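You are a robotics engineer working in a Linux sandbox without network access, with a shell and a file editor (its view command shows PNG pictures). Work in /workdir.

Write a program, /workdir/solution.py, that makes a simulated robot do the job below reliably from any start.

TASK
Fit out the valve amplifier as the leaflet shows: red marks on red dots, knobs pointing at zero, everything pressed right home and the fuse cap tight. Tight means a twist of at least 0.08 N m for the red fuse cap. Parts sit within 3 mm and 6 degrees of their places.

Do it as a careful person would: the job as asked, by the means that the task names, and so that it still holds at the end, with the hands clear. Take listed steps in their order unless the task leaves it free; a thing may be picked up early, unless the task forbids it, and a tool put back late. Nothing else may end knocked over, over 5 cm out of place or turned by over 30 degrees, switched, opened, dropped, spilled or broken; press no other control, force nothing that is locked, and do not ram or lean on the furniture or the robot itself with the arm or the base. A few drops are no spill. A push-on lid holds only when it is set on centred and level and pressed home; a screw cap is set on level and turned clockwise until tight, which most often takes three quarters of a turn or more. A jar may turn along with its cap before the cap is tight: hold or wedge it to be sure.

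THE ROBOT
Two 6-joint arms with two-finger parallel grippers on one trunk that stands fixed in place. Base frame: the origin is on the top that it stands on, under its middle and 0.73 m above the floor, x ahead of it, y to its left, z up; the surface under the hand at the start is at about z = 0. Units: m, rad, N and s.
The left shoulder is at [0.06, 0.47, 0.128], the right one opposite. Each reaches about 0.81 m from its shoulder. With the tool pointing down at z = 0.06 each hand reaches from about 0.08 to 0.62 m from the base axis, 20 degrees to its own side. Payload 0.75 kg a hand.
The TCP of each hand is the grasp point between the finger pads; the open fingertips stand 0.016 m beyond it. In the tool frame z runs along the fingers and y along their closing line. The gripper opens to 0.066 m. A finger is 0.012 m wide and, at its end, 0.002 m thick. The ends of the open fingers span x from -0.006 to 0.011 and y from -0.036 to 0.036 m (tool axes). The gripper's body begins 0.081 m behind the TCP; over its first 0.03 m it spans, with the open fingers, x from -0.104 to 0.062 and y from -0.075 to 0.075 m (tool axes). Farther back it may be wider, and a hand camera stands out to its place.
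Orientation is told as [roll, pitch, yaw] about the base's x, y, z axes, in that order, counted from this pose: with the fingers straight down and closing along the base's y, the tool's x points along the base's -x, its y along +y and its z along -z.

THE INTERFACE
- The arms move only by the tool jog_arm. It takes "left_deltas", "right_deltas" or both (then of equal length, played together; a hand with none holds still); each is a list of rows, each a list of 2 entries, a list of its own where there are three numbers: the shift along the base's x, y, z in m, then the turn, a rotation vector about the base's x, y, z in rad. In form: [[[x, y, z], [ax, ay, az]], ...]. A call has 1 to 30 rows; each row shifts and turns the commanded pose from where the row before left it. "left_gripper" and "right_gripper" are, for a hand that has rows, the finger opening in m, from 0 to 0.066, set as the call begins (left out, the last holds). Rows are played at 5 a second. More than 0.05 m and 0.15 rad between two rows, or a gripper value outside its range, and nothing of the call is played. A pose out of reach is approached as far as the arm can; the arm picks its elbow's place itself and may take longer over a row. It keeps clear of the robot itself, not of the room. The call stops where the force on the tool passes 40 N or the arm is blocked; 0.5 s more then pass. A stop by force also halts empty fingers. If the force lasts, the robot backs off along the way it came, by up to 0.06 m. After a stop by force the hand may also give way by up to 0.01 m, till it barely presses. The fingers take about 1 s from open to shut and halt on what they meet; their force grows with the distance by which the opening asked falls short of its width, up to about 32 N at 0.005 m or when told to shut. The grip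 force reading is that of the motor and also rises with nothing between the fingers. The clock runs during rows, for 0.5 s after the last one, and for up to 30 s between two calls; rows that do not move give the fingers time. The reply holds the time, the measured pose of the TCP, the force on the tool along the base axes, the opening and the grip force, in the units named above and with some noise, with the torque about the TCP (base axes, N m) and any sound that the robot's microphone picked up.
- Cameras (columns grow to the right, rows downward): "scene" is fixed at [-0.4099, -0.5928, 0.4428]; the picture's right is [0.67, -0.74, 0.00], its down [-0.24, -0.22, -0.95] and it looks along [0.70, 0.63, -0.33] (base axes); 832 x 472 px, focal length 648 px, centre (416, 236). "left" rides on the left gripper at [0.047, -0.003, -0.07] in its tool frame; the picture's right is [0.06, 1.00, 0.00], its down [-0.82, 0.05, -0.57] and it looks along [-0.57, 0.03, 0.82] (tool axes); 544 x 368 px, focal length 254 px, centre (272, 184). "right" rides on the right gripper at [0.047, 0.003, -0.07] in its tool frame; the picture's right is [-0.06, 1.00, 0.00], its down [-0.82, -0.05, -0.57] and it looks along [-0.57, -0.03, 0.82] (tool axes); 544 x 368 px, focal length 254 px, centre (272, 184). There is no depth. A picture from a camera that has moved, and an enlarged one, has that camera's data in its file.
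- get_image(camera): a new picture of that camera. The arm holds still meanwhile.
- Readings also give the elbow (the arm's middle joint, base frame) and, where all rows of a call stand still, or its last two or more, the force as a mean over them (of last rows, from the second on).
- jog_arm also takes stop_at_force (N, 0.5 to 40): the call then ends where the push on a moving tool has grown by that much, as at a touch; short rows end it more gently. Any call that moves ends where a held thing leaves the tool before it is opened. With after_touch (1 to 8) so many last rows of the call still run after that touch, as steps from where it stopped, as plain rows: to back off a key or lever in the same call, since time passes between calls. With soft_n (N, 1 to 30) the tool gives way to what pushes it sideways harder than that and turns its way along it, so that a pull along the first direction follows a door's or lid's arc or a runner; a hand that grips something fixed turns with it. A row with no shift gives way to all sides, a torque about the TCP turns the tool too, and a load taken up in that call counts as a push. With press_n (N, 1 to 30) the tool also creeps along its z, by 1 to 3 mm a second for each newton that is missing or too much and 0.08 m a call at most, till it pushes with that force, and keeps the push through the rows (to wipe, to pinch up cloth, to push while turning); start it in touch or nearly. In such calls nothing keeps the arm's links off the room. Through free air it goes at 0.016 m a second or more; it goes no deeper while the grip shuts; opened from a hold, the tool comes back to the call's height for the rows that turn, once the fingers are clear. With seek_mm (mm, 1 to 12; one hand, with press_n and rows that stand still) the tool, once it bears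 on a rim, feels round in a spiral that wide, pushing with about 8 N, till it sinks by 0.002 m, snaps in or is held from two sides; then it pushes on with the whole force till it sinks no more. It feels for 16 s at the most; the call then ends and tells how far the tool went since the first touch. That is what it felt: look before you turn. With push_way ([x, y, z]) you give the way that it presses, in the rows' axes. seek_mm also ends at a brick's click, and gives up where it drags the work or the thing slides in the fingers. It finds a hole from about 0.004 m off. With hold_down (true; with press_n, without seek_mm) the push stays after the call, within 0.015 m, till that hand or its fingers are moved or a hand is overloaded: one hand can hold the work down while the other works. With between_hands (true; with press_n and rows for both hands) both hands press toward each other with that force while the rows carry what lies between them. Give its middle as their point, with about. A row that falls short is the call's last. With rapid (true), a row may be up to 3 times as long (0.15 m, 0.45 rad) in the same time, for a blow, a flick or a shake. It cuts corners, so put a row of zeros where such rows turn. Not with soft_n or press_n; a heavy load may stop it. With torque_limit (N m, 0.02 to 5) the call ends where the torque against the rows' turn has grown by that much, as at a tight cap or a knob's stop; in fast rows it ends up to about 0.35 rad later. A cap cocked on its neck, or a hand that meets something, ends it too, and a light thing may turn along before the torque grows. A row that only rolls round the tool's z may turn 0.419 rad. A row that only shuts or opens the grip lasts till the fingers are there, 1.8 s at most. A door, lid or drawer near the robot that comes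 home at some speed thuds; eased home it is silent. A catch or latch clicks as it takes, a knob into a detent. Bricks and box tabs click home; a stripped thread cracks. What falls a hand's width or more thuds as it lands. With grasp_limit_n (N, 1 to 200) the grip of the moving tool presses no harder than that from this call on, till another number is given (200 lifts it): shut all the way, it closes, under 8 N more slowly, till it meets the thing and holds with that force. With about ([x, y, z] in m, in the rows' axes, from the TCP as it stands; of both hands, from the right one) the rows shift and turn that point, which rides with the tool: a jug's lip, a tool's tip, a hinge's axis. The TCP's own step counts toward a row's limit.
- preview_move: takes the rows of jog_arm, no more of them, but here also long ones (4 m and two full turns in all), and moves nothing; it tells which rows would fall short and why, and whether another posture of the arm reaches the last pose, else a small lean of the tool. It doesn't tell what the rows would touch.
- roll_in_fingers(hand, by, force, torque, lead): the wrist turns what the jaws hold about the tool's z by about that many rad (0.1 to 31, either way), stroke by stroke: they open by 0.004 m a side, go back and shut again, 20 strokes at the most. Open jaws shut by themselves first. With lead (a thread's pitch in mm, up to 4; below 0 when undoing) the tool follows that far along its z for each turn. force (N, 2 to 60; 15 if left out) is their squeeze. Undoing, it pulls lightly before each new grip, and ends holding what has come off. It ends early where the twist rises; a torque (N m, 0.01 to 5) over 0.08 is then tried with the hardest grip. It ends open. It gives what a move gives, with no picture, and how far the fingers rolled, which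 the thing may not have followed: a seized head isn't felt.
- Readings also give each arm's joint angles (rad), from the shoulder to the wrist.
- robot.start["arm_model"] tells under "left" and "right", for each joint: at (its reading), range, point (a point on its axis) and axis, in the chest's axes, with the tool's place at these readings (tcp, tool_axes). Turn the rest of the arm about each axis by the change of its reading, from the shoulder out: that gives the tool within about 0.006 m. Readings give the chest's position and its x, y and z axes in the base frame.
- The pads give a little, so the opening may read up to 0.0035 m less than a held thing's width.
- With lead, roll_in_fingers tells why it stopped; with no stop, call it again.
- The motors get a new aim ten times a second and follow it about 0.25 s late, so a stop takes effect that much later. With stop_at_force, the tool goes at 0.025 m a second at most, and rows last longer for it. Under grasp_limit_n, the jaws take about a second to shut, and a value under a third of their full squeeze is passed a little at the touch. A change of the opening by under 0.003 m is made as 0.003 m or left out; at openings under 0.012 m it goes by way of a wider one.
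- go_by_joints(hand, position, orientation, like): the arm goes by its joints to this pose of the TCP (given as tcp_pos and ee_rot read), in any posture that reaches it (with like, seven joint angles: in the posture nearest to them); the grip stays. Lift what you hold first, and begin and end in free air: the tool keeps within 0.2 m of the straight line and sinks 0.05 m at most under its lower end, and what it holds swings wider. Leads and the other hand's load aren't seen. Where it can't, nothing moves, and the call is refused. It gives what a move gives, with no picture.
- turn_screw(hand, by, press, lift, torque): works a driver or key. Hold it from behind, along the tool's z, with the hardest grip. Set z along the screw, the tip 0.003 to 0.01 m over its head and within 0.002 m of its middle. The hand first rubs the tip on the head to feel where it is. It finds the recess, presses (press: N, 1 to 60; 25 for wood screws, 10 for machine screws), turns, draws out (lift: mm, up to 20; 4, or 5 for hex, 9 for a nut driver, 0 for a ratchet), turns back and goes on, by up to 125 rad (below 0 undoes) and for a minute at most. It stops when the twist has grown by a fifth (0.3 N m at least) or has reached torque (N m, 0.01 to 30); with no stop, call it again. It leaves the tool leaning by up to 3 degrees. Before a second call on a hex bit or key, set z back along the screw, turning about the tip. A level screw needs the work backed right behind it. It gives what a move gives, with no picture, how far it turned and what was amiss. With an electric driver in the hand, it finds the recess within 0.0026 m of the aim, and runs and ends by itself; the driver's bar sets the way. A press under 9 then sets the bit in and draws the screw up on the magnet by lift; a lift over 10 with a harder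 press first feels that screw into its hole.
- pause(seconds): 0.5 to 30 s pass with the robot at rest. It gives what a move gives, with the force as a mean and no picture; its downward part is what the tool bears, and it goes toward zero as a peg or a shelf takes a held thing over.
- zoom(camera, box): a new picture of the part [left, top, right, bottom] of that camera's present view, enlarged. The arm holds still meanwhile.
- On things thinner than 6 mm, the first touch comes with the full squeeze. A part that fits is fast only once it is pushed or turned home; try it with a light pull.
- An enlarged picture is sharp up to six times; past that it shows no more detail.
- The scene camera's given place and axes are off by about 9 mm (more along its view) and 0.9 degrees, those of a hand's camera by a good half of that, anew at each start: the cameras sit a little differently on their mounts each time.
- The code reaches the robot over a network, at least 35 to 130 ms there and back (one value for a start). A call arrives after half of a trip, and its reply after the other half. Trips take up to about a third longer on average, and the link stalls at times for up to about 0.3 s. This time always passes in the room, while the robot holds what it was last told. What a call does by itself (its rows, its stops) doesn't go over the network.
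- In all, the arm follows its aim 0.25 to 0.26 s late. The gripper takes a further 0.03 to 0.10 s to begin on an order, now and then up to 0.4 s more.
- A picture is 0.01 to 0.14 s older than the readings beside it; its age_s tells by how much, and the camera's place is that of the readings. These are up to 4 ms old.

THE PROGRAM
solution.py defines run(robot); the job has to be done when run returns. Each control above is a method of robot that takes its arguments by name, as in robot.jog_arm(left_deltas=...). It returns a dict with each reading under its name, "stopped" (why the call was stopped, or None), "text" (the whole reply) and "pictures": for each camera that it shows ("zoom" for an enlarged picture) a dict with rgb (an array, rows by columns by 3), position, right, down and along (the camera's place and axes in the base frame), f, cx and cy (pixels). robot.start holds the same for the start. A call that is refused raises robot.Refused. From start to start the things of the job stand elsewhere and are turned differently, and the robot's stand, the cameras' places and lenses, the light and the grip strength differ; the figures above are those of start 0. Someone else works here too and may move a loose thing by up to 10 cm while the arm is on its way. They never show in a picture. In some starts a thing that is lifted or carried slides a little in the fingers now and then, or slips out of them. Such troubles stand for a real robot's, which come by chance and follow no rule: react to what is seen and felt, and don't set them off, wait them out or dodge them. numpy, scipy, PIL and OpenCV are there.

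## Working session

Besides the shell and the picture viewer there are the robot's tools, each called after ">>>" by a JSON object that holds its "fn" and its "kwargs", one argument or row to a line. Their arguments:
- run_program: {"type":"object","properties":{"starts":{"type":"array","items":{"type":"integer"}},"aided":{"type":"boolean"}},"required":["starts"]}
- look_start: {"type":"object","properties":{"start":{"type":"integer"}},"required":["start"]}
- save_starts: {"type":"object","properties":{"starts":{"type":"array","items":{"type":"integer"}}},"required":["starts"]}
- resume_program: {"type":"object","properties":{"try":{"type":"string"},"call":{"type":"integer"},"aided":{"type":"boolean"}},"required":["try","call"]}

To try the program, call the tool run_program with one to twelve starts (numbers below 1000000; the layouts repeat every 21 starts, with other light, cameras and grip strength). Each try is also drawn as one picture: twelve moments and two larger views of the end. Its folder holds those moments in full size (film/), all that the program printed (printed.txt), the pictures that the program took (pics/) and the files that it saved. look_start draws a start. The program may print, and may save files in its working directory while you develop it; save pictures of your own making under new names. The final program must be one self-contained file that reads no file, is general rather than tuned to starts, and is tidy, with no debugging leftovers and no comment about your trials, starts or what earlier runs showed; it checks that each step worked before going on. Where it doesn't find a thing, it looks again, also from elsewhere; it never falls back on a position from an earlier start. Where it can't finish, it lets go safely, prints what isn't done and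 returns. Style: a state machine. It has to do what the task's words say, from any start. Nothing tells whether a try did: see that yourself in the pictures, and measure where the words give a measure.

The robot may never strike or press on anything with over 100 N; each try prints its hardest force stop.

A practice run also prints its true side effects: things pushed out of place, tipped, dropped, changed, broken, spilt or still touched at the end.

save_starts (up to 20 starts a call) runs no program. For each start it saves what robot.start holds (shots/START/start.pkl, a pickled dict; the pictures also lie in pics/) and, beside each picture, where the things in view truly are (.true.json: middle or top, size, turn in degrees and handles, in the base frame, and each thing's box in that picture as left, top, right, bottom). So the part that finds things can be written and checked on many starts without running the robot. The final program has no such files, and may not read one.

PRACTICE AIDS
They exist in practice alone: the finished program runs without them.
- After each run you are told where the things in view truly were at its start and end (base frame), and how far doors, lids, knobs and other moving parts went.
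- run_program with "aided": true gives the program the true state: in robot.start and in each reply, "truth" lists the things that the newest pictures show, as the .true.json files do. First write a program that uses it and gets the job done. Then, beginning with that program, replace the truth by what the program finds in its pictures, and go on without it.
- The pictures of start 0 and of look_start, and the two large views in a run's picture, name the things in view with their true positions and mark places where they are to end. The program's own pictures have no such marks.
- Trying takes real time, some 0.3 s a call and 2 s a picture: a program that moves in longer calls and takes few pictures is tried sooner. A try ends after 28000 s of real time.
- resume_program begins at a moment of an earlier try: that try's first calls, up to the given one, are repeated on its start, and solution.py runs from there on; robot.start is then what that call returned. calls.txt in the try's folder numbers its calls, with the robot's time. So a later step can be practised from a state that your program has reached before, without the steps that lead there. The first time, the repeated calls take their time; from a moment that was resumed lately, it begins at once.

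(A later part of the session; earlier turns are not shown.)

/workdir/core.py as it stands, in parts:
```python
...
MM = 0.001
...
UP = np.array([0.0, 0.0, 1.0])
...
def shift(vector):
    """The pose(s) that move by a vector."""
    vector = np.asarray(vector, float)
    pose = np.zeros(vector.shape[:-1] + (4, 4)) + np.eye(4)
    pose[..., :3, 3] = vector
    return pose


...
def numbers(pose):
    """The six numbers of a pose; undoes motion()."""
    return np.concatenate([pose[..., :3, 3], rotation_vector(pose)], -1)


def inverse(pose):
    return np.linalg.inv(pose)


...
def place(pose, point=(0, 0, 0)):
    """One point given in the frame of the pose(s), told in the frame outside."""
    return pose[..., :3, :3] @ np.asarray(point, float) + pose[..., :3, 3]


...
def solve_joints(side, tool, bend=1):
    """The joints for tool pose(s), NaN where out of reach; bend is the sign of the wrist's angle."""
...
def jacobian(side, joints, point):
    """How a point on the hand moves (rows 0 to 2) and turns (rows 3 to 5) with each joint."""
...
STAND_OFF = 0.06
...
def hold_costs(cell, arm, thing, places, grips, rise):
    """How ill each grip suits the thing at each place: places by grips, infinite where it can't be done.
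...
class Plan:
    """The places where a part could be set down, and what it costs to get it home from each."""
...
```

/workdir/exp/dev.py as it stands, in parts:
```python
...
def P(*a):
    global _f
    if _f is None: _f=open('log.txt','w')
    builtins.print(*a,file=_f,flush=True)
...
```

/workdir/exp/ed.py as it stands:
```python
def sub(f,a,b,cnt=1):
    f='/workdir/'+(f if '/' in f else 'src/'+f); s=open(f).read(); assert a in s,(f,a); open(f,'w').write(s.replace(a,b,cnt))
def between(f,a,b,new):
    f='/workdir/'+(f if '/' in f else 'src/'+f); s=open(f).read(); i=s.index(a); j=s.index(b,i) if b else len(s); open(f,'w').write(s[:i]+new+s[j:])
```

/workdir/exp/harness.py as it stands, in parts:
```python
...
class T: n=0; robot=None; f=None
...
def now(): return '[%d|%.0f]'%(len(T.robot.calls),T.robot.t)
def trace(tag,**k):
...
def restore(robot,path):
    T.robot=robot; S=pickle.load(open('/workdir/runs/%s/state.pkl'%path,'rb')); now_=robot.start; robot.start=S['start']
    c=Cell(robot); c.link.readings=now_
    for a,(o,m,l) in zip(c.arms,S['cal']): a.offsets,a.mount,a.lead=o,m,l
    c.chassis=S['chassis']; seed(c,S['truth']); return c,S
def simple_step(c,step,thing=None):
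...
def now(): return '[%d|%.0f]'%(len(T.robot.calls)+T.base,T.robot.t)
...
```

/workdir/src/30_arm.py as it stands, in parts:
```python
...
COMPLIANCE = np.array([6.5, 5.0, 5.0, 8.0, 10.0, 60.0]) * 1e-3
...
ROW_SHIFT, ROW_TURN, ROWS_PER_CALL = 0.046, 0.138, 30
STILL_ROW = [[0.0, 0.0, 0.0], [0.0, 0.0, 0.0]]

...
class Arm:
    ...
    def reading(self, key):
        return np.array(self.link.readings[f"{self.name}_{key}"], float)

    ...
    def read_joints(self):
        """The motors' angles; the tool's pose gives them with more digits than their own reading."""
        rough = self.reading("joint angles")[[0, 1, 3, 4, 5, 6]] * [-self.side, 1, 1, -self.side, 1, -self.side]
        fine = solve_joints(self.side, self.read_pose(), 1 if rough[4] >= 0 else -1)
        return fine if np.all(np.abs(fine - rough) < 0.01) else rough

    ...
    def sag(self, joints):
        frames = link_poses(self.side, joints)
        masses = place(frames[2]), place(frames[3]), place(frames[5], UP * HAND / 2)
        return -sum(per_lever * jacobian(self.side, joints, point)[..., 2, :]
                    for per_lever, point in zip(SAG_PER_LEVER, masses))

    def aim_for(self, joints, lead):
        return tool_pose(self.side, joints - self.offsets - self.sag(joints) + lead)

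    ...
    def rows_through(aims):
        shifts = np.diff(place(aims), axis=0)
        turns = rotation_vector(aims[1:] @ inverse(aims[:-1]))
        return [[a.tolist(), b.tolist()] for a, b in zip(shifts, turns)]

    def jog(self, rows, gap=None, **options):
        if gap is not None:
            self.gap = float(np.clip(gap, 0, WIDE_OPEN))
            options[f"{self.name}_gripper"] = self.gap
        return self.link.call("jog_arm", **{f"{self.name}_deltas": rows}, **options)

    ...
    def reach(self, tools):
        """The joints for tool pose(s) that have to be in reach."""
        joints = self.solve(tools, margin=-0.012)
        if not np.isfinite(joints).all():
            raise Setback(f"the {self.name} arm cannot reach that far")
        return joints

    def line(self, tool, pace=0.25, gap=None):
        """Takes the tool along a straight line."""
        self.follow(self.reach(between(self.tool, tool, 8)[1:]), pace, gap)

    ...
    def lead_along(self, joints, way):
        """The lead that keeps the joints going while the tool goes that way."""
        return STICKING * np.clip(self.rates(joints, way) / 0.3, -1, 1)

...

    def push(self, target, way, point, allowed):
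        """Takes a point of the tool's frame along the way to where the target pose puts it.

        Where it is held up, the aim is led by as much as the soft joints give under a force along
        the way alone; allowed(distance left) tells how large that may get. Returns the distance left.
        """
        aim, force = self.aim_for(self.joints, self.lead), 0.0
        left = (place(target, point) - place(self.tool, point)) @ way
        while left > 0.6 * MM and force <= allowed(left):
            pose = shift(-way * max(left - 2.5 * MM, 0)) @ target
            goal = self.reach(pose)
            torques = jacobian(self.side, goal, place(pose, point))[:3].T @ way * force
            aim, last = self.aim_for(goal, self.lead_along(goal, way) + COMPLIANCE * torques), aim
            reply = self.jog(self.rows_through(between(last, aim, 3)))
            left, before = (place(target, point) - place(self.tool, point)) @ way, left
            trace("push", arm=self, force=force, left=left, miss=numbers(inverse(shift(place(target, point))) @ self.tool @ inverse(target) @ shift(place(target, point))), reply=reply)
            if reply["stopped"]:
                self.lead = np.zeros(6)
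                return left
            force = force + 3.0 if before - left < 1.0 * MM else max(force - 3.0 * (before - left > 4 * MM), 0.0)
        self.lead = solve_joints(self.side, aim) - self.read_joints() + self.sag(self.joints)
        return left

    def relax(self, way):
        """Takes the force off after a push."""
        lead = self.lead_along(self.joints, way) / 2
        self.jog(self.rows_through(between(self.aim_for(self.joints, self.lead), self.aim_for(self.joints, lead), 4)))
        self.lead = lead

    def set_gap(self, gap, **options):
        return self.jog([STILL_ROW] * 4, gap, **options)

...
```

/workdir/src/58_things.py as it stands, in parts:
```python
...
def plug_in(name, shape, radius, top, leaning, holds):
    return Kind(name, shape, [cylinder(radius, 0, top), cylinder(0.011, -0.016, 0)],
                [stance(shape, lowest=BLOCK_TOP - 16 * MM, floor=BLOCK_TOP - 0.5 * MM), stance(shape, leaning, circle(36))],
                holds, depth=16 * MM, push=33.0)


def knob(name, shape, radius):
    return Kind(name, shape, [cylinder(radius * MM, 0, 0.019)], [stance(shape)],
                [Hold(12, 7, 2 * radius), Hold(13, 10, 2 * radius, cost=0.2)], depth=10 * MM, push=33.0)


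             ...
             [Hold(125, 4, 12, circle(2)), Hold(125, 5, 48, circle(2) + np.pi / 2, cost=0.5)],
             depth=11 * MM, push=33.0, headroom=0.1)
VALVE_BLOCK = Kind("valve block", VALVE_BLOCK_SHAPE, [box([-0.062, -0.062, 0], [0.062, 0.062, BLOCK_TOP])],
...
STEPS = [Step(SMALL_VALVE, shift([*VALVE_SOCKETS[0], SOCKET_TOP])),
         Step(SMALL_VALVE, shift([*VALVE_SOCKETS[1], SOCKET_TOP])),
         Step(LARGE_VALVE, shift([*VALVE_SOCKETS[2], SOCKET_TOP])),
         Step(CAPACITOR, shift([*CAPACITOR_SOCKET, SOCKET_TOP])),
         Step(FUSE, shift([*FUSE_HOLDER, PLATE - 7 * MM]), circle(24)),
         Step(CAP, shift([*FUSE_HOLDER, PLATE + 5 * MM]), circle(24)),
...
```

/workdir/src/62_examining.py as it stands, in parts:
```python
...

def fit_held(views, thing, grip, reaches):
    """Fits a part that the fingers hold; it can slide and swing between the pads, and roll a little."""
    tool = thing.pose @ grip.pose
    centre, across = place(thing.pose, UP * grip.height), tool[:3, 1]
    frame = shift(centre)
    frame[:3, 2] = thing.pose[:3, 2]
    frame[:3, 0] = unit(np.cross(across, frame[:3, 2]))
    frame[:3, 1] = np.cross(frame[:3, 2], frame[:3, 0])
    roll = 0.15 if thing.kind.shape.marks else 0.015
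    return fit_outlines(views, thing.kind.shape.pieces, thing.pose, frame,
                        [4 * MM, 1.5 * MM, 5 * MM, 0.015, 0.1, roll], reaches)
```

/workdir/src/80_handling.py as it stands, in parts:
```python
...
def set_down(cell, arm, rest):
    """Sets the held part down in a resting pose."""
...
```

```bash
cd /workdir && cat src/80_handling.py src/84_inserting.py exp/harness.py exp/dev.py exp/off.py lg.py sh.sh
```

```text
# ------------------------------------------------------------------------------------------------
# Looking closely, taking and setting down
# ------------------------------------------------------------------------------------------------

def close_look(cell, arm, thing, margin=0.02):
    """A picture enlarged round a thing at rest."""
    corners = moved(thing.pose, np.vstack([solid.balls()[:, :3] for solid in thing.kind.solids]))
    view = arm.look(corners, margin)
    return view.without(arm.carried().bodies) if arm.held else view


def go_and_look(cell, arm, thing, tilts, liking=None):
    """Looks at a thing from close by; liking rates the directions (from the thing) to look from."""
    distance = max(0.2, 2.0 * length(np.ptp(thing.kind.shape.corners, axis=0)))
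    joints, far, tilt, azimuth = vantages(arm, thing.middle, distance * np.array([1, 1.3]), DEG * np.array(tilts))
    if not len(joints):
        raise Setback(f"the {arm.name} camera cannot get at the {thing.kind.name}")
    points = moved(thing.pose, thing.kind.balls[:, :3])
    points = points[points[:, 2] > floor_under(thing)][::max(1, len(points) // 12)]
    costs = 0.12 * travel(arm.joints, joints) + far - 2 * cell.sees(arm, joints, points, thing).mean(1)
    costs += tilt if liking is None else -liking(-pointing(azimuth, tilt, 0)[:, :3, 2])
    cell.go_to_best(arm, joints, costs)
    return close_look(cell, arm, thing, 0.03)


def locate(cell, arm, thing):
    """Finds the thing's pose from above; returns the view."""
    tall = upright(thing.pose) and thing.kind in (*PLUG_INS, FUSE)
    view = go_and_look(cell, arm, thing, (45, 55) if tall else (5, 20, 35, 50))
    fit = find_near(view, thing.kind, thing.middle, 0.016)
    trace("locate", view=view, thing=thing, fit=fit)
    if fit.score < GOOD_FIT:
        raise Missing(thing)
    thing.pose = fit.pose
    return view


def find_mark(cell, arm, thing, view):
    """Finds how a part is turned about its axis, from as many sides as it takes."""
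    shape, views = thing.kind.shape, [view]
    facing = place(thing.pose @ turn("z", circle(36)), [0, -1, 0]) - place(thing.pose)
    unseen = np.ones(len(facing))
    for _ in range(4):
        turned = Thing(thing.kind, best_turn(views, shape, thing.pose, floor_under(thing)))
        fit = fit_resting(views, turned, (2 * MM, 1.2 * MM), marks=True)
        trace("mark", view=views[-1], thing=thing, fit=fit)
        if mark_shown(fit, shape):
            thing.pose = fit.pose
            return True
        unseen *= np.where(facing @ unit(place(views[-1].pose) - thing.middle) > 0.4, 0.2, 1.0)
        views.append(go_and_look(cell, arm, thing, (20, 35, 50, 60),
                                 lambda ways: 4 * (ways @ facing.T > 0.45) @ unseen / unseen.sum()))
    return False


def regrip(thing, grip):
    """The grip on a thing whose pose has been corrected, still closing level."""
    grips = [other for other in grips_for(thing) if (other.width, other.height) == (grip.width, grip.height)]
    return min(grips, key=lambda other: length(numbers(inverse(other.pose) @ grip.pose)))


def take(cell, arm, thing, grip):
    """Takes hold of a thing at rest, after a last look from just before it, and lifts it."""
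    cell.park(cell.other(arm))
    for _ in range(3):
        cell.go(arm, arm.reach(thing.pose @ grip.pose @ shift(-UP * STAND_OFF)), WIDE_OPEN)
        view = close_look(cell, arm, thing, 0.012)
        fit = fit_resting([view], thing, (5 * MM, 3 * MM, 1.5 * MM), 4 * MM)
        trace("last look", view=view, thing=thing, fit=fit)
        if fit.score < GOOD_FIT:
            raise Missing(thing)
        strayed, thing.pose = length(place(fit.pose) - place(thing.pose)), fit.pose
        if strayed < 6 * MM:
            break
    target = thing.pose @ grip.pose
    onward = target[:3, 2]
    arm.line(shift(-onward * 0.025) @ target, gap=grip.gap)
    arm.line(target, 0.15)
    arm.settle(target, onward, tolerance=1.2 * MM, tries=2)
    arm.set_gap(0.0)
    trace("closed", arm=arm, thing=thing, grip=grip, target=target)
    if not grip.width - 6 * MM < arm.opening < grip.width + 3 * MM:
        raise Setback(f"the fingers shut to {arm.opening / MM:.0f} mm on the {thing.kind.name}")
    arm.held, arm.grip = thing, copy.copy(grip)
    arm.grip.pose = inverse(thing.pose) @ arm.tool
    arm.line(shift(UP * STAND_OFF) @ arm.tool, 0.2)
    check_hold(arm)


def check_hold(arm):
    """Finds with the hand's own camera how the part sits in the fingers."""
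    thing = arm.carried()
    if arm.has_lost_hold():
        raise Setback(f"the {thing.kind.name} slipped out of the fingers")
    view = arm.look(moved(thing.pose, thing.kind.balls[:, :3]), 0.01)
    fit = fit_held([view], thing, arm.grip, (5 * MM, 3 * MM, 1.5 * MM))
    trace("held", view=view, thing=thing, fit=fit, arm=arm)
    if fit.score >= GOOD_FIT:
        arm.grip.pose = inverse(fit.pose) @ arm.tool


def let_go(arm):
    """Opens the fingers and draws them back."""
    arm.carried()
    gap, arm.held = arm.grip.gap, None
    arm.set_gap(gap)
    arm.line(arm.tool @ shift(-UP * STAND_OFF), 0.2)


def set_down(cell, arm, rest):
    """Sets the held part down in a resting pose."""
    thing = arm.held
    cell.go(arm, arm.reach(shift(UP * STAND_OFF) @ rest @ arm.grip.pose))
    check_hold(arm)
    sunk = max(thing.kind.stances[0].floor - moved(rest, thing.kind.shape.corners)[:, 2].min(), 0)
    foot = place(inverse(arm.grip.pose), UP * thing.kind.shape.corners[:, 2].min())
    above = shift(UP * (sunk + 5 * MM)) @ rest @ arm.grip.pose
    arm.line(above, 0.15)
    arm.settle(above, -UP, foot)
    trace("above rest", arm=arm, thing=thing, rest=rest)
    left = arm.push(shift(-UP * 4 * MM) @ rest @ arm.grip.pose, -UP, foot, lambda _: 6.0)
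    arm.relax(-UP)
    if left > 8 * MM:
        arm.line(shift(UP * 0.03) @ arm.tool, 0.15)
        raise Setback(f"the {thing.kind.name} met something {left / MM - 4:.0f} mm above its resting place")
    let_go(arm)
    thing.pose = rest
# ------------------------------------------------------------------------------------------------
# Fitting a part to the chassis. One hand holds it, and both cameras see it with the chassis.
# ------------------------------------------------------------------------------------------------

HOVER, OVERSHOOT = 4 * MM, 3 * MM


class Insertion:
    def __init__(self, cell, arm, home):
        self.cell, self.arm, self.home = cell, arm, home
        self.watcher, self.thing, self.kind = cell.other(arm), arm.held, arm.held.kind
        self.chassis = cell.chassis
        self.tip = UP * self.kind.shape.corners[:, 2].min()

    def tool_at(self, height):
        return self.chassis @ shift(UP * height) @ self.home @ self.arm.grip.pose

    @property
    def down(self):
        return -self.chassis[:3, 2]

    @property
    def foot(self):
        """The part's lowest point in the tool's frame."""
        return place(inverse(self.arm.grip.pose), self.tip)

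    def arrive(self):
        """Brings the part over its place, and the other camera to where it can watch."""
        cell, arm = self.cell, self.arm
        cell.park(self.watcher)
        cell.go(arm, arm.reach(self.tool_at(self.kind.depth + self.kind.headroom)))
        check_hold(arm)
        stops = [arm.joints, *arm.reach(np.array([self.tool_at(0), self.tool_at(0) @ shift(-UP * STAND_OFF)]))]
        holder = [solid for joints in stops for solid in arm_solids(arm, joints)]
        home = self.chassis @ self.home
        points = moved(home, self.kind.balls[:, :3] * [1, 1, 0] + UP * (self.kind.depth + HOVER))
        points = np.unique(points.round(3), axis=0)
        joints, far, tilt, azimuth = vantages(self.watcher, place(home, UP * 0.02), [0.2, 0.25, 0.31, 0.38, 0.45],
                                              DEG * np.array([35, 45, 55, 65]), circle(24), circle(8))
        hiders = arm_solids(arm, arm.reach(self.tool_at(self.kind.depth)))
        part = cell.sees(self.watcher, joints, points, more=hiders).mean(1)
        marks = cell.sees(self.watcher, joints, moved(self.chassis, SPOT_PLACES[::2] + UP * 2 * MM), more=hiders).mean(1)
        front = np.cos(azimuth - heading(home) - np.pi / 2) * (self.kind in PLUG_INS)
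        costs = 3 * far + 1.5 * np.abs(tilt - 55 * DEG) - 3 * part - 1.5 * marks - 0.3 * front
        cell.go_to_best(self.watcher, joints, costs + 0.05 * travel(self.watcher.joints, joints), holder)

    def registered_view(self, arm):
        """A view of the part's place, and the chassis as that camera sees it."""
        home = self.chassis @ self.home
        near = SPOT_PLACES[np.argsort(length(SPOT_PLACES - place(self.home)))[:26]]
        points = np.vstack([moved(self.chassis, near), moved(self.thing.pose, self.kind.balls[:, :3]), place(home)])
        view = arm.look(points, 0.008)
        if arm is not self.arm:
            view.blot(finger_corners(self.arm.tool, self.arm.opening))
        others = [body for thing in self.cell.things if thing.home is not None and thing is not self.thing
                  for body in thing.bodies]
        bare = view.without(others + self.thing.bodies)
        chassis, seen = track_chassis(bare, self.chassis, CALIBRATED)
        if self.kind in (FUSE, CAP):
            holder = chassis @ shift([*FUSE_HOLDER, PLATE])
            fit = fit_outlines([bare], HOLDER_SHAPE.body, holder, holder, [2 * MM, 2 * MM, 0.5 * MM, 1e-4, 1e-4, 1e-4],
                               (3 * MM, 1.5 * MM))
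            trace("holder", view=bare, fit=fit, thing=Thing(Kind("holder", HOLDER_SHAPE, [], []), holder))
            if fit.score >= GOOD_FIT:
                return view, fit.pose @ inverse(holder) @ chassis, len(seen) + 6
        return view, chassis, len(seen)

    def measure(self, reaches=(3 * MM, 1.5 * MM, MM)):
        """Finds the part and the chassis anew; returns the part's pose in the frame of its home."""
        self.arm.carried()
        (own, own_chassis, own_count), (side, side_chassis, side_count) = map(self.registered_view, (self.arm, self.watcher))
        if max(own_count, side_count) < 8:
            raise Missing(None)
        self.chassis = own_chassis if own_count >= 6 else side_chassis
        self.cell.set_chassis(flattened(self.chassis))
        views = [own, side.taken_from(self.chassis @ inverse(side_chassis) @ side.pose)][:2 if side_count >= 6 else 1]
        fit = fit_held(views, self.thing, self.arm.grip, reaches)
        error = inverse(self.chassis @ self.home) @ fit.pose
        trace("measure", views=views, thing=self.thing, fit=fit, counts=(own_count, side_count), error=error, arm=self.arm,
              chassis=self.chassis)
        if fit.score < 0.8 * GOOD_FIT:
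            raise Setback(f"the {self.kind.name} does not show where the fingers should hold it")
        self.thing.pose = fit.pose
        self.arm.grip.pose = inverse(fit.pose) @ self.arm.tool
        return error

    def align(self):
        """Brings the part's tip just over its place."""
        self.measure((5 * MM, 3 * MM, 1.5 * MM))
        height = self.kind.depth + HOVER
        self.arm.line(self.tool_at(self.kind.depth + self.kind.headroom - 5 * MM), 0.15)
        self.arm.line(self.tool_at(height), 0.12)
        for _ in range(5):
            self.arm.settle(self.tool_at(height), self.down, self.foot, 0.7 * MM)
            error = self.measure()
            if length(place(error, self.tip)[:2]) < 1.0 * MM and lean(error) < 1.5 * DEG and abs(heading(error)) < 2 * DEG:
                return

    def press(self):
        """Pushes the part in; returns how far short of home it stopped."""
        def allowed(left):
            return min(self.kind.push, 12.0) if left - OVERSHOOT > self.kind.depth - 2.5 * MM else self.kind.push

        left = self.arm.push(self.tool_at(-OVERSHOOT), self.down, self.foot, allowed)
        self.arm.relax(self.down)
        return left - OVERSHOOT
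import sys; sys.path[:0]=['/workdir','/workdir/exp']
import core
from core import *
from dev import *
import os
NAMES={'small valve':SMALL_VALVE,'large valve':LARGE_VALVE,'blue can capacitor':CAPACITOR,'red fuse cap':CAP,'large cream knob':LARGE_KNOB,'small cream knob':SMALL_KNOB,'valve guard':GUARD,'beech valve block':VALVE_BLOCK,'beech fuse block':FUSE_BLOCK,'ceramic fuse':FUSE,'leaflet':LEAFLET}
COL={'dark':(0,255,0),'bright':(0,200,255),'red':(255,255,0),'blue':(255,255,0),'wood':(0,80,255),'cream':(255,0,255),'any':(255,0,255)}
class T: n=0; robot=None; f=None
def shot(v,tag,pieces=None,pose=None,label='',floor=-1,chassis=None):
    im=np.ascontiguousarray((255*(v.rgb/255)**0.75*(0.75+0.25*v.free[...,None])).astype(np.uint8))
    def dot(p,c,r=0.7): cv2.circle(im,(int(p[0]*16),int(p[1]*16)),int(r*16),c,-1,cv2.LINE_AA,4)
    if pieces:
        L=outline(v,pieces,pose,2*MM,floor=floor)
        for p,o in zip(L.pixels,L.owners): dot(p,COL[pieces[o].look])
    if chassis is not None:
        for p in v.project(moved(chassis,SPOT_PLACES)):
            if abs(p).max()<2000: dot(p,(255,128,0))
    T.n+=1; cv2.putText(im,'%d %s %s'%(T.n,tag,label),(3,14),0,0.5,(255,255,0),1,cv2.LINE_AA)
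    os.makedirs('t',exist_ok=True); cv2.imwrite('t/%03d.jpg'%T.n,im[...,::-1],[1,88]); return T.n
def keep(**k):
    if T.f is None: T.f=open('records.pkl','wb')
    pickle.dump(k,T.f); T.f.flush()
def n6(pose): x=numbers(pose); return np.r_[x[:3]*1000,np.degrees(x[3:])].round(1)
def now(): return '[%d|%.0f]'%(len(T.robot.calls),T.robot.t)
def trace(tag,**k):
    if 'fit' in k:
        f,th=k['fit'],k['thing']; views=k.get('views') or [k['view']]
        pieces=th.kind.shape.pieces if len(f.support)==len(th.kind.shape.pieces) else th.kind.shape.body
        ns=[shot(v,tag,pieces,f.pose,'%s %.2f'%(th.kind.name,f.score),chassis=k.get('chassis')) for v in views]
        arm=k.get('arm')
        keep(tag=tag,n=ns,views=[pack(v) for v in views],kind=th.kind.name,prior=th.pose,pose=f.pose,score=f.score,grip=arm and arm.grip and vars(arm.grip).copy(),chassis=k.get('chassis'))
        extra=''
        if tag=='measure': extra=' counts %s ERR %s'%(k['counts'],n6(k['error']@shift(UP*th.kind.shape.corners[:,2].min())))
        if tag=='mark': i=len(th.kind.shape.body); extra=' mark %.2f %.0f'%(f.support[i],f.amount[i]*1000)
        P(now(),tag,ns,th.kind.name,'%.2f'%f.score,'d',n6(inverse(th.pose)@f.pose),extra)
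    elif tag=='push':
        a=k['arm']; P('   push F%.0f left %.1f'%(k['force'],k['left']*1000),(k['miss']*1000).round(1),a.reading('wrist_force'),k['reply']['stopped'] or '',k['reply'].get('sound') or '')
    elif tag=='grip':
        g=k['grip']; z=g.pose[:3,2]; P(now(),'grip',k['arm'].name,'cost %.2f h%.0f w%.0f tilt %.0f eye'%(k['cost'],g.height*1000,g.width*1000,np.degrees(np.arccos(-z[2]))),(place(g.pose@k['arm'].mount)*1000).round())
    elif tag=='closed':
        a=k['arm']; P(now(),'closed %.1f F %.1f miss'%(a.opening*1000,a.reading('finger_force')),n6(inverse(k['target'])@a.tool))
    elif tag=='above rest':
        a=k['arm']; P(now(),tag,n6(inverse(k['rest'])@a.carried().pose))
    else: P(now(),tag,{a:(round(float(b),3) if isinstance(b,(float,np.floating)) else b) for a,b in k.items()})
core.trace=trace
def seed(cell,truth):
    cell.things=[]
    for t in truth:
        if t['name'] in NAMES:
            k=NAMES[t['name']]; st=k.stances[t['tilt']>45]
            cell.things.append(Thing(k,on_table(*t['centre'][:2],np.radians(t['yaw']))@st.pose))
    cell.unseen=[box([0,-0.8,0],[0.8,-0.375,0.035]),box([0.44,-0.8,0],[0.8,-0.42,0.15])]
def restore(robot,path):
    T.robot=robot; S=pickle.load(open('/workdir/runs/%s/state.pkl'%path,'rb')); now_=robot.start; robot.start=S['start']
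    c=Cell(robot); c.link.readings=now_
    for a,(o,m,l) in zip(c.arms,S['cal']): a.offsets,a.mount,a.lead=o,m,l
    c.chassis=S['chassis']; seed(c,S['truth']); return c,S
def simple_step(c,step,thing=None):
    thing=thing or min([t for t in c.of_kind(step.kind) if t.home is None],key=lambda t:lean(t.pose))
    for leg in range(4):
        checkpoint(c); P(now(),"CHECKPOINT",step.kind.name)
        arm=c.nearest(thing.middle); c.park(c.other(arm))
        for b in c.of_kind(VALVE_BLOCK)*(step.kind in PLUG_INS and leg==0): locate(c,arm,b)
        v=locate(c,arm,thing)
        if thing.kind.shape.marks: P('mark found',find_mark(c,arm,thing,v))
        t0=time.process_time(); plan=Plan(c,thing,step); arm,grip=plan.choose_grip(); P('plan cpu',time.process_time()-t0)
        take(c,arm,thing,grip)
        home,rest=plan.choose_place(arm)
        if home is None: set_down(c,arm,rest); continue
        ins=Insertion(c,arm,home); ins.arrive(); ins.align(); P('short',ins.press()); ins.measure()
        if step.kind is CAP:
            r=c.link.call('roll_in_fingers',hand=arm.name,by=9.0,force=20,torque=0.12,lead=1.5); P(r['text'])
        let_go(arm); thing.home=home; c.set_chassis(c.chassis)
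        shot(close_look(c,ins.watcher,thing),'after',thing.kind.shape.pieces,thing.pose)
        return
import copyreg
KINDS={k.name:k for k in NAMES.values()}
def kind_named(n): return KINDS[n]
copyreg.pickle(Kind,lambda k:(kind_named,(k.name,)))
def link_from(r): l=Link.__new__(Link); l.readings=r; return l
copyreg.pickle(Link,lambda l:(link_from,(slim(l.readings),)))
def checkpoint(obj,name=None):
    os.makedirs('cp',exist_ok=True); pickle.dump(obj,open('cp/%s.pkl'%(name or len(T.robot.calls)+T.base),'wb'))
T.base=0
def now(): return '[%d|%.0f]'%(len(T.robot.calls)+T.base,T.robot.t)
def resume(robot,run,call):
    T.robot=robot; T.base=call; obj=pickle.load(open('/workdir/runs/%s/cp/%d.pkl'%(run,call),'rb'))
    getattr(obj,'cell',obj).link.robot=robot; return obj
_go=Cell.go
def go(self,arm,goal,*a,**k):
    try: return _go(self,arm,goal,*a,**k)
    except Setback as e: P(now(),'GO FAILED',e,goal); checkpoint((self,arm,goal),'go%d'%len(T.robot.calls)); raise
Cell.go=go
import sys; sys.path[:0]=['/workdir']
import numpy as np, pickle, time, builtins
np.set_printoptions(precision=2,suppress=True,linewidth=200)
_f=None
def P(*a):
    global _f
    if _f is None: _f=open('log.txt','w')
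    builtins.print(*a,file=_f,flush=True)
def slim(r): return {k:v for k,v in r.items() if k not in('pictures','arm_model')}
class Spy:
    """wraps the robot: logs all calls, keeps truth"""
    def __init__(s,robot): s.r=robot; s.start=robot.start; s.Refused=robot.Refused; s.calls=[]; s.truth={}; s.note(robot.start); s.hook=None; s.t=robot.start.get('t',0)
    def note(s,r):
        by={}
        for t in r.get('truth') or []: by.setdefault(t['name'],[]).append(t)
        s.truth.update(by); s.fresh=by
    def __getattr__(s,name):
        f=getattr(s.r,name)
        def g(**k):
            r=f(**k); s.calls.append((name,k,slim(r))); s.note(r); s.t=r.get('t',s.t)
            if s.hook: s.hook(name,k,r)
            return r
        return g
    def save(s): pickle.dump(s.calls,open('calls.pkl','wb'))
def pack(v,**k):
    return dict(rgb=v.rgb.astype(np.uint8),focal=v.focal,centre=v.centre,size=v.size,name=v.arm.name,motors=v.motors,opening=v.opening,tool=v.tool,pose=v.pose,free=v.free,**k)
def guarded(f):
    import traceback
    def run(robot):
        robot=Spy(robot)
        try: f(robot)
        except Exception: P(traceback.format_exc()); builtins.print('EXC',traceback.format_exc().splitlines()[-1])
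        finally: robot.save()
    return run
import sys; sys.path[:0]=['/workdir','/workdir/exp']
from core import *
import pickle, time, json, glob
from PIL import Image
np.set_printoptions(precision=2,suppress=True,linewidth=200)
class FakeRobot:
    def __init__(s,start): s.start=start
def arms_for(start):
    link=Link(FakeRobot(start)); return link,{n:Arm(link,n) for n in SIDES}
def save(name,im): Image.fromarray(np.clip(im,0,255).astype(np.uint8)).save('/workdir/v/'+name)
def sheet(name,ims,cols,scale=1.0):
    ims=[cv2.resize(np.clip(i,0,255).astype(np.uint8),None,fx=scale,fy=scale,interpolation=cv2.INTER_AREA if scale<1 else cv2.INTER_CUBIC) for i in ims]
    h=max(i.shape[0] for i in ims); w=max(i.shape[1] for i in ims); rows=-(-len(ims)//cols)
    o=np.zeros((rows*h,cols*w,3),np.uint8)
    for k,i in enumerate(ims): o[k//cols*h:k//cols*h+i.shape[0],k%cols*w:k%cols*w+i.shape[1]]=i
    save(name,o)
def dots(im,px,col=(255,0,255),r=1):
    for p in np.reshape(px,(-1,2)):
        if np.abs(p).max()<5000: cv2.circle(im,(int(p[0]*16),int(p[1]*16)),int(r*16),col,-1 if r<=1.5 else 1,cv2.LINE_AA,4)
def text(im,t,y=14,col=(255,255,0)): cv2.putText(im,str(t),(3,y),cv2.FONT_HERSHEY_SIMPLEX,0.5,col,1,cv2.LINE_AA)
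def u8(v): return np.ascontiguousarray(np.clip(v.rgb,0,255).astype(np.uint8))
class _A:
    def __init__(s,n): s.name=n; s.side=SIDES[n]
def unpack(d):
    v=View.__new__(View); v.__dict__.update(d); v.rgb=d['rgb'].astype(np.float32); v.arm=_A(d['name']); v.smoothed={}; v.inner=cv2.erode(v.free,np.ones((7,7),np.uint8),borderValue=0); return v
def load(path): return [unpack(d) for d in pickle.load(open(path,'rb'))]
def rect(v,T,xr,yr,ppm=6,gamma=0.7,gridstep=5):
    """plane z=0 of pose T, mm ranges; x right, y up"""
    xs=np.arange(xr[0]*ppm,xr[1]*ppm)/ppm; ys=np.arange(yr[1]*ppm,yr[0]*ppm,-1)/ppm
    im=sample(v.rgb,v.project(moved(T,plane(xs*MM,ys*MM,0.0))),cv2.INTER_CUBIC)
    im=np.ascontiguousarray(np.clip(255*(np.clip(im,0,255)/255)**gamma*1.1,0,255).astype(np.uint8)); o=im.copy()
    for x in range(-300,300,gridstep):
        if xr[0]<x<xr[1]:
            c=int((x-xr[0])*ppm); cv2.line(o,(c,0),(c,im.shape[0]),(0,255,255) if x%(2*gridstep)==0 else (0,120,160),1)
            if x%(2*gridstep)==0: cv2.putText(im,str(x),(c+1,10),0,0.35,(255,255,0),1,cv2.LINE_AA); cv2.putText(o,str(x),(c+1,10),0,0.35,(255,255,0),1,cv2.LINE_AA)
        if yr[0]<x<yr[1]:
            c=int((yr[1]-x)*ppm); cv2.line(o,(0,c),(im.shape[1],c),(0,255,255) if x%(2*gridstep)==0 else (0,120,160),1)
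            if x%(2*gridstep)==0: cv2.putText(im,str(x),(1,c-1),0,0.35,(255,255,0),1,cv2.LINE_AA); cv2.putText(o,str(x),(1,c-1),0,0.35,(255,255,0),1,cv2.LINE_AA)
    return cv2.addWeighted(im,0.7,o,0.3,0)

COL={'dark':(0,255,0),'bright':(0,200,255),'red':(255,255,0),'blue':(255,255,0),'wood':(0,80,255),'cream':(255,0,255),'any':(255,0,255)}
def overlay(v,pieces,pose,floor=-1,im=None,gamma=0.75):
    if im is None: im=np.ascontiguousarray((255*(v.rgb/255)**gamma).astype(np.uint8))
    L=outline(v,pieces,pose,1.5*MM,floor=floor)
    for p,o in zip(L.pixels,L.owners): dots(im,p,COL[pieces[o].look],0.7)
    return im
import sys,re
L=open('/workdir/runs/%s/log.txt'%sys.argv[1]).read().splitlines(); a=int(sys.argv[2]) if len(sys.argv)>2 else 0; b=int(sys.argv[3]) if len(sys.argv)>3 else 10**9
o=[];cur=0;push=[]
for l in L:
    m=re.match(r'\[(\d+)\|',l)
    if m: cur=int(m[1])
    if not a<=cur<=b: continue
    m=re.match(r'\s+push F(\d+) left (\S+) \[(.*?)\] \[(.*?)\](.*)',l)
    if m: push.append('%s:%.0f%s'%(m[2],float(m[4].split()[2]),'!'+m[5].strip()[:20] if m[5].strip() else '')); continue
    if push: o.append('   push '+' '.join(push)); push=[]
    if l.startswith(('  ','plan cpu','mark found','Traceback')) and 'File' not in l: continue
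    o.append(re.sub(r'\s+',' ',l).replace('[ ','[').replace(' ]',']')[:170])
if push: o.append('   push '+' '.join(push))
print('\n'.join(o))
#!/bin/bash
# sh.sh run cols scale n1 n2 ... -> v/a.png
r=$1; c=$2; s=$3; shift 3; f=""; for n in "$@"; do f="$f $(printf 'runs/%s/t/%03d.jpg' $r $n)"; done; python3 mont.py v/a.png $c $s $f
```

```bash
cd /workdir && ls runs | tail -8 && python3 lg.py 020_start24 | head -70 && grep -n "push F" runs/020_start24/log.txt | tail -32
```

```text
015_start3
016_start21
016_start24
017_start24
018_start24
019_start24
020_start24
021_start24
[3|186] locate [1] valve block 0.70 d [3.7 3.5 2.6 -0.1 0.5 89.9] 
[6|190] locate [2] small valve 0.57 d [2. 1.4 59.5 0. 173.6 -3.3] 
[6|190] mark [3] small valve 0.60 d [-0.1 -0.3 0.1 -0. 0.5 100.9] mark 0.74 26
[6|190] grip left cost 4.55 h36 w28 tilt 68 eye [98. -14. 22.]
[9|193] last look [4] small valve 0.54 d [0.3 -0.4 0.7 -0.4 0.4 -0.] 
[11|196] settle {'miss': array([-1.1, -0.4, 0.1])}
[12|198] settle {'miss': array([1.1, 0.4, -0.1])}
[14|202] closed 27.4 F 33.4 miss [0.9 0.2 -0.1 0.1 0. 0.1]
[16|205] held [5] small valve 0.61 d [-0.2 -0.1 -0.2 -0.4 -0.9 -0.6] 
[16|205] place {'cost': 2.951, 'index': np.int64(29)}
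[20|213] held [6] small valve 0.42 d [-1.8 -0.2 0.7 -0.9 0.6 0.9] 
[21|215] settle {'miss': array([0. , 0. , -0.2])}
[22|218] settle {'miss': array([1.3, -0.9, 0.1])}
[23|220] settle {'miss': array([0.2, 0.2, 0.1])}
[23|220] above rest [0.2 -0.1 20.9 -0. -0.1 0.]
   push 23.3:2 20.9:2 18.7:2 16.4:2 14.6:2 12.2:2 10.1:3 7.7:2 6.2:1 5.8:5 5.7:10 5.6:12
[41|238] locate [7] small valve 0.56 d [1.1 -0.1 2.3 -0.2 0.1 -75.] 
[41|238] mark [8] small valve 0.53 d [-0.3 -0.1 -0.2 0.2 0.1 72.9] mark 0.50 23
[41|238] grip left cost 0.01 h36 w28 tilt 0 eye [13. -49. 116.]
[44|242] last look [9] small valve 0.33 d [-1.4 -0.2 1.2 -0.6 -0.3 -0.] 
[46|245] settle {'miss': array([-0.5, -0.5, -0.3])}
[47|247] settle {'miss': array([0.5, 0.5, -0.2])}
[48|249] closed 27.4 F 33.3 miss [0.4 -0.5 1.2 0.2 -0.2 -0.1]
[50|251] held [10] small valve 0.42 d [0.5 0.9 -5.8 -1.2 -0.5 3.3] 
[50|251] place {'cost': 0.005, 'index': np.int64(-1)}
[54|260] held [11] small valve 0.51 d [-0.1 0.9 -0.1 0.4 0.1 -3.5] 
[59|268] measure [12, 13] small valve 0.54 d [0.2 -0.6 2.8 1.3 -0. 0.1] counts (18, 32) ERR [0.4 1.7 33.4 2.2 -0.3 -3.6]
[61|272] settle {'miss': array([2.8, -0.6, 0.5])}
[62|274] settle {'miss': array([-1.3, -0.4, -0.9])}
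[63|276] settle {'miss': array([0.5, 0.1, 0.3])}
[64|278] settle {'miss': array([-0.7, -0.5, 0.1])}
[67|280] measure [14, 15] small valve 0.46 d [-0. -0.2 0.2 -0.2 0.2 0.3] counts (13, 29) ERR [-0.8 0.3 4.7 -0.1 0.2 0.1]
[67|280] settle {'miss': array([0.3, 0.8, 0.3])}
[68|283] settle {'miss': array([-0.6, -0.1, 0.2])}
[69|285] settle {'miss': array([0.7, -1. , -0.3])}
[70|287] settle {'miss': array([0.7, 0. , 0.3])}
[73|289] measure [16, 17] small valve 0.47 d [-0. 0.1 -0.1 0.1 0. -0.2] counts (12, 29) ERR [-0.7 0. 3.1 -0. 0. -0.2]
[73|289] settle {'miss': array([-0.1, 0.7, -0.4])}
[74|291] settle {'miss': array([-0.7, -1. , 0.])}
[75|294] settle {'miss': array([-0.3, -1. , 0.2])}
[76|296] settle {'miss': array([0.1, 1. , -0.6])}
[79|298] measure [18, 19] small valve 0.46 d [0. 0.1 -0.1 0. -0. -0.2] counts (12, 29) ERR [-0. -0.6 4.1 0.1 0.1 -0.5]
   push 18.8:1 16.8:2 14.7:2 12.8:4 12.3:6 9.5:5 8.5:8 7.6:14 7.0:16 6.3:18 2.5:23 2.5:27 2.6:33 2.6:33 2.5:37 1.8:40 1.2:2!stopped in row 2 (le
short -0.0018210503806411664
[99|316] measure [20, 21] small valve 0.53 d [0.1 -0.3 1.7 -0.1 -0.2 0.5] counts (12, 27) ERR [0.2 -0.2 -16. 0. -0.2 0.4]
[108|330] locate [23] valve block 0.70 d [-0.2 -0.5 0.1 -0.4 -0.4 -0.1] 
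[111|332] locate [24] small valve 0.62 d [-1.1 0.7 61.6 0. 173.1 -3.1] 
[111|332] mark [25] small valve 0.53 d [-0. -0.4 -0. -0. 0.1 104.] mark 0.64 26
[111|332] grip left cost 4.00 h36 w28 tilt 45 eye [23. -11. 133.]
[114|336] last look [26] small valve 0.54 d [1.4 -0.2 2.6 -0.1 -0.2 -0.] 
[116|340] settle {'miss': array([0.8, -0.4, 0.6])}
[117|342] settle {'miss': array([-0. , -0.2, -0.2])}
[118|344] closed 27.4 F 33.1 miss [-0.2 0.8 1.5 -0.2 0.2 0.3]
[120|347] held [27] small valve 0.36 d [-1.8 1.3 3. 0.9 3.4 0.3] 
[120|347] place {'cost': 2.361, 'index': np.int64(29)}
[124|357] held [28] small valve 0.32 d [1.6 -0.5 -6.7 -1. -3.5 0.2] 
[125|359] settle {'miss': array([-1.1, -1.3, -0.2])}
[126|361] settle {'miss': array([0.7, 0.3, -0.2])}
[127|364] settle {'miss': array([-1. , -0.5, -0.2])}
[128|366] settle {'miss': array([0.4, -0.6, 0.4])}
[129|368] above rest [0.5 0.4 20. -0.2 0.1 -0.2]
   push 21.2:3 18.4:2 15.7:2 13.2:2 11.1:2 9.4:2 7.7:2 5.3:2 3.2:5 3.3:7 3.2:13 2.9:16
[147|387] locate [29] small valve 0.56 d [0.9 -1.1 2.6 -0.3 0.1 -75.] 
[147|387] mark [30] small valve 0.54 d [-0.3 -0.1 -0.2 0.2 0.2 67.1] mark 0.46 21
[147|387] grip left cost 0.51 h36 w28 tilt 8 eye [59. -15. 109.]
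[151|395] last look [31] small valve 0.52 d [-1.6 0.1 0.8 -0.5 -0.4 -0.] 
[153|398] settle {'miss': array([-0.4, -0.7, -0.])}
[154|401] settle {'miss': array([1.1, 1.3, -0.3])}
[156|404] closed 27.4 F 33.2 miss [-1.1 0.3 0.4 0.2 -0.1 0.6]
[158|407] held [32] small valve 0.39 d [-0.4 0.3 -1.2 0.4 0.2 -1.5] 
27:   push F0 left 5.8 [-0.2  0.1  5.8 -1.   3.3  3.4] [-0.4 -0.3  5.1]  
28:   push F3 left 5.7 [-0.4 -0.3  5.7 -7.6  4.7  5.1] [-1.3  2.6 10. ]  
29:   push F6 left 5.6 [ -0.4  -0.6   5.6 -12.4   5.6   4.8] [-0.5  1.  12.5]  
58:   push F0 left 18.8 [-0.6  0.3 18.8  7.8  2.6 -5.6] [-1.3  1.4  1.2]  
59:   push F0 left 16.8 [ 0.3 -0.6 16.8  5.1  0.9 -5.2] [0.4 0.5 2.4]  
60:   push F0 left 14.7 [ 0.1 -0.3 14.7  5.3  1.  -2.7] [0.7 0.1 2.3]  
61:   push F0 left 12.8 [-0.1 -0.2 12.8  5.4  0.9 -2.3] [ 1.7 -1.2  4.4]  
62:   push F0 left 12.3 [ 0.1 -0.2 12.3  5.4  0.9 -2.2] [ 1.  -1.8  6.5]  
63:   push F3 left 9.5 [ 0.3 -0.1  9.4  2.  -2.1 -1.3] [ 1.1 -1.3  4.9]  
64:   push F3 left 8.5 [ 0.2  0.1  8.5  2.1 -2.1 -1.1] [ 1.8 -1.6  8.3]  
65:   push F6 left 7.6 [ 0.1 -0.2  7.6  1.1 -2.5 -2.8] [ 0.9 -0.5 14.5]  
66:   push F9 left 7.0 [ 0.2 -0.1  7.   3.  -2.  -2.8] [-2.1  2.3 15.6]  
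67:   push F12 left 6.3 [-0.  -0.1  6.3  3.1 -2.  -2.7] [-0.3 -0.4 18.2]  
68:   push F15 left 2.5 [ 0.3 -0.   2.5  5.6  0.5 -2.1] [ 1.4 -1.3 23.1]  
69:   push F15 left 2.5 [ 0.4  0.   2.5  4.2 -1.9 -1.9] [ 0.9 -2.4 26.9]  
70:   push F18 left 2.6 [ 0.4 -0.   2.6  1.7 -0.5 -2. ] [ 1.3 -1.4 32.7]  
71:   push F21 left 2.6 [ 0.4 -0.   2.6  1.7 -0.5 -2. ] [-1.   0.1 32.7]  
72:   push F24 left 2.5 [ 0.4  0.1  2.5  1.7 -0.5 -1.9] [-0.2 -1.  37.2]  
73:   push F27 left 1.8 [ 0.1  0.3  1.8  1.8 -0.5 -1.7] [ 1.4 -1.6 39.9]  
74:   push F30 left 1.2 [ 0.3  0.1  1.2  0.8 -0.8 -1.6] [ 0.9 -1.9  1.7] stopped in row 2 (left hand): the force on the tool passed its limit at 40 N (the readings are from after the stop); the commanded pose is now the measured one 
95:   push F0 left 21.2 [-1.1 -0.5 21.2  0.5  2.7 -1.2] [ 0.9 -0.4  2.7]  
96:   push F0 left 18.4 [-0.6 -0.5 18.4  0.3  7.4  2.6] [ 0.1 -0.3  2. ]  
97:   push F0 left 15.7 [-0.3 -0.1 15.7  0.2  6.   1.5] [-0.2  1.   1.7]  
98:   push F0 left 13.2 [-0.2 -0.2 13.2  1.7  3.9  4.4] [ 0.8 -0.4  2.3]  
99:   push F0 left 11.1 [ 0.1 -0.3 11.1  2.2  3.9  4.8] [ 0.9 -0.4  2.4]  
100:   push F0 left 9.4 [ 0.3 -0.1  9.4  2.6  3.8  5. ] [ 0.4 -0.1  1.6]  
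101:   push F0 left 7.7 [ 0.2 -0.2  7.7  3.   3.8  5.3] [ 0.6 -0.2  1.9]  
102:   push F0 left 5.3 [0.5 0.2 5.3 3.5 3.7 5.7] [0.6 0.5 2.3]  
103:   push F0 left 3.2 [ 0.6 -0.2  3.2  2.   4.   4.7] [0.2 0.6 4.7]  
104:   push F0 left 3.3 [ 0.7 -0.4  3.3 -0.2  2.   6.6] [1.2 0.6 7.1]  
105:   push F3 left 3.2 [ 0.7 -1.   3.2 -4.6  2.1  6.8] [-1.2  1.7 13. ]  
106:   push F6 left 2.9 [  0.5  -1.5   2.9 -11.1   6.    8.8] [-1.5  2.5 16.4]  
```

```bash
cd /workdir && cat exp/ed.py && python3 - <<'E'
import sys; sys.path.insert(0,'exp')
from ed import *
between('30_arm.py','    def push(self','    def relax(self','''    def push(self, target, way, point, limit):
        """Takes a point of the tool's frame along the way to where the target pose puts it.

        Where it is held up, the aim is led by as much as the soft joints give under a force along
        the way alone, till the force has grown by limit(distance left). Returns the distance left.
        """
        aim, force, felt = self.aim_for(self.joints, self.lead), 0.0, []
        left = (place(target, point) - place(self.tool, point)) @ way
        while left > 0.6 * MM:
            pose = shift(-way * max(left - 2.5 * MM, 0)) @ target
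            goal = self.reach(pose)
            torques = jacobian(self.side, goal, place(pose, point))[:3].T @ way * force
            aim, last = self.aim_for(goal, self.lead_along(goal, way) + COMPLIANCE * torques), aim
            reply = self.jog(self.rows_through(between(last, aim, 3)))
            left, before = (place(target, point) - place(self.tool, point)) @ way, left
            felt.append(-self.reading("wrist_force") @ way)
            trace("push", arm=self, force=force, left=left, miss=numbers(inverse(shift(place(target, point))) @ self.tool @ inverse(target) @ shift(place(target, point))), reply=reply)
            if reply["stopped"]:
                self.lead = np.zeros(6)
                return left
            if before - left < MM:
                if felt[-1] > min(np.mean(felt[:2]) + limit(left), MOST_FORCE) or force > limit(left) + 6:
                    break
                force += 2.5
            elif before - left > 4 * MM:
                force = max(force - 2.5, 0.0)
        self.lead = solve_joints(self.side, aim) - self.read_joints() + self.sag(self.joints)
        return left

''')
sub('30_arm.py','STILL_ROW =','MOST_FORCE = 34.0\nSTILL_ROW =')
sub('58_things.py','depth=16 * MM, push=33.0','depth=16 * MM, push=29.0')
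sub('58_things.py','depth=10 * MM, push=33.0','depth=10 * MM, push=29.0')
sub('58_things.py','depth=11 * MM, push=33.0','depth=11 * MM, push=31.0')
sub('80_handling.py','lambda _: 6.0','lambda _: 4.0')
sub('62_examining.py','def fit_held(views, thing, grip, reaches):','def fit_held(views, thing, grip, reaches, slack=1.0):')
sub('62_examining.py','[4 * MM, 1.5 * MM, 5 * MM, 0.015, 0.1, roll], reaches)','np.array([4 * MM, 1.5 * MM, 5 * MM, 0.015, 0.1, roll]) * [slack, 1, slack, 1, slack, 1], reaches)')
sub('80_handling.py','''    fit = fit_held([view], thing, arm.grip, (5 * MM, 3 * MM, 1.5 * MM))
''','''    fit = fit_held([view], thing, arm.grip, (2.5 * MM, 1.5 * MM, MM), slack=0.1)
    slid = fit_held([view], thing, arm.grip, (5 * MM, 3 * MM, 1.5 * MM, MM))
    trace("slid", score=slid.score, kept=fit.score)
    if slid.score > fit.score + 0.08:
        fit = slid
''')
E
python3 build.py
cat >> exp/harness.py <<'E'
import traceback
def try_steps(c,idx):
    for i in idx:
        try: simple_step(c,STEPS[i])
        except Exception:
            P(now(),'STEP FAILED',i,traceback.format_exc())
            for a in c.arms:
                try:
                    a.line(shift(UP*0.04)@a.tool)
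                    if a.held:
                        th=a.held; pl=Plan(c,th,STEPS[i]); costs=hold_costs(c,a,th,pl.rests,[a.grip],STAND_OFF)[:,0]; set_down(c,a,pl.rests[costs.argmin()])
                except Exception: P('recover failed',traceback.format_exc()); a.held=None; a.set_gap(0.066)
E
cat > solution.py <<'E'
import sys; sys.path[:0]=['/workdir','/workdir/exp']
from harness import *
@guarded
def run(robot):
    c,S=restore(robot,'016_start24'); T.base=108
    try_steps(c,[2,3,4,5,6,7,8])
E
```

```text
def sub(f,a,b,cnt=1):
    f='/workdir/'+(f if '/' in f else 'src/'+f); s=open(f).read(); assert a in s,(f,a); open(f,'w').write(s.replace(a,b,cnt))
def between(f,a,b,new):
    f='/workdir/'+(f if '/' in f else 'src/'+f); s=open(f).read(); i=s.index(a); j=s.index(b,i) if b else len(s); open(f,'w').write(s[:i]+new+s[j:])
1926 lines
```

>>> {"fn": "resume_program", "kwargs": {
  "try": "016_start24",
  "call": 108,
  "aided": true
}}

```text
start 24: the program ran to its end; ended at 801 s after 427 calls; force stops 0; side effects: none; picture: runs/022_start24/film.png
truly, at the start (base frame, m): amplifier chassis middle [0.361, 0.006, 0.048], turned -85.0 degrees; small valve middle [0.163, 0.281, 0.015], turned -21.0 degrees; small valve middle [0.219, 0.139, 0.015], turned 9.0 degrees; large valve middle [0.338, 0.237, 0.059], turned -105.0 degrees; blue can capacitor middle [0.433, 0.294, 0.017], turned 26.0 degrees; red fuse cap middle [0.199, -0.287, 0.011], turned 103.0 degrees; large cream knob middle [0.037, 0.081, 0.01], turned 114.0 degrees; small cream knob middle [0.2, 0.023, 0.01], turned 140.0 degrees; valve guard middle [0.34, -0.283, 0.032], turned -70.0 degrees; beech fuse block middle [0.179, -0.133, 0.008], turned -87.0 degrees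; beech valve block middle [0.305, 0.27, 0.011], turned -90.0 degrees; leaflet middle [0.582, 0.029, 0.133], turned -91.0 degrees; green dotted key middle [0.365, -0.398, 0.009], turned -89.0 degrees; purple dotted key middle [0.365, -0.452, 0.009], turned -90.0 degrees; black key middle [0.22, -0.445, 0.015], turned -89.0 degrees; orange dotted key middle [0.365, -0.506, 0.009], turned -91.0 degrees
truly, at the end (base frame, m): amplifier chassis middle [0.359, 0.009, 0.048], turned -84.0 degrees; ceramic fuse middle [0.299, -0.116, 0.051], turned -146.0 degrees; small valve middle [0.163, 0.281, 0.015], turned -21.0 degrees; small valve middle [0.219, 0.139, 0.015], turned 9.0 degrees; large valve middle [0.384, 0.016, 0.089], turned -84.0 degrees; blue can capacitor middle [0.271, 0.238, 0.044], turned 95.0 degrees; red fuse cap middle [0.329, -0.107, 0.067], turned 114.0 degrees; large cream knob middle [0.304, 0.083, 0.06], turned -83.0 degrees; small cream knob middle [0.312, 0.014, 0.06], turned -84.0 degrees; valve guard middle [0.463, 0.327, 0.072], turned -121.0 degrees; beech fuse block middle [0.178, -0.135, 0.008], turned -88.0 degrees; beech valve block middle [0.305, 0.27, 0.011], turned -90.0 degrees; leaflet middle [0.582, 0.029, 0.133], turned -91.0 degrees; green dotted key middle [0.365, -0.398, 0.009], turned -89.0 degrees; black key middle [0.22, -0.445, 0.015], turned -89.0 degrees; purple dotted key middle [0.365, -0.452, 0.009], turned -90.0 degrees
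```

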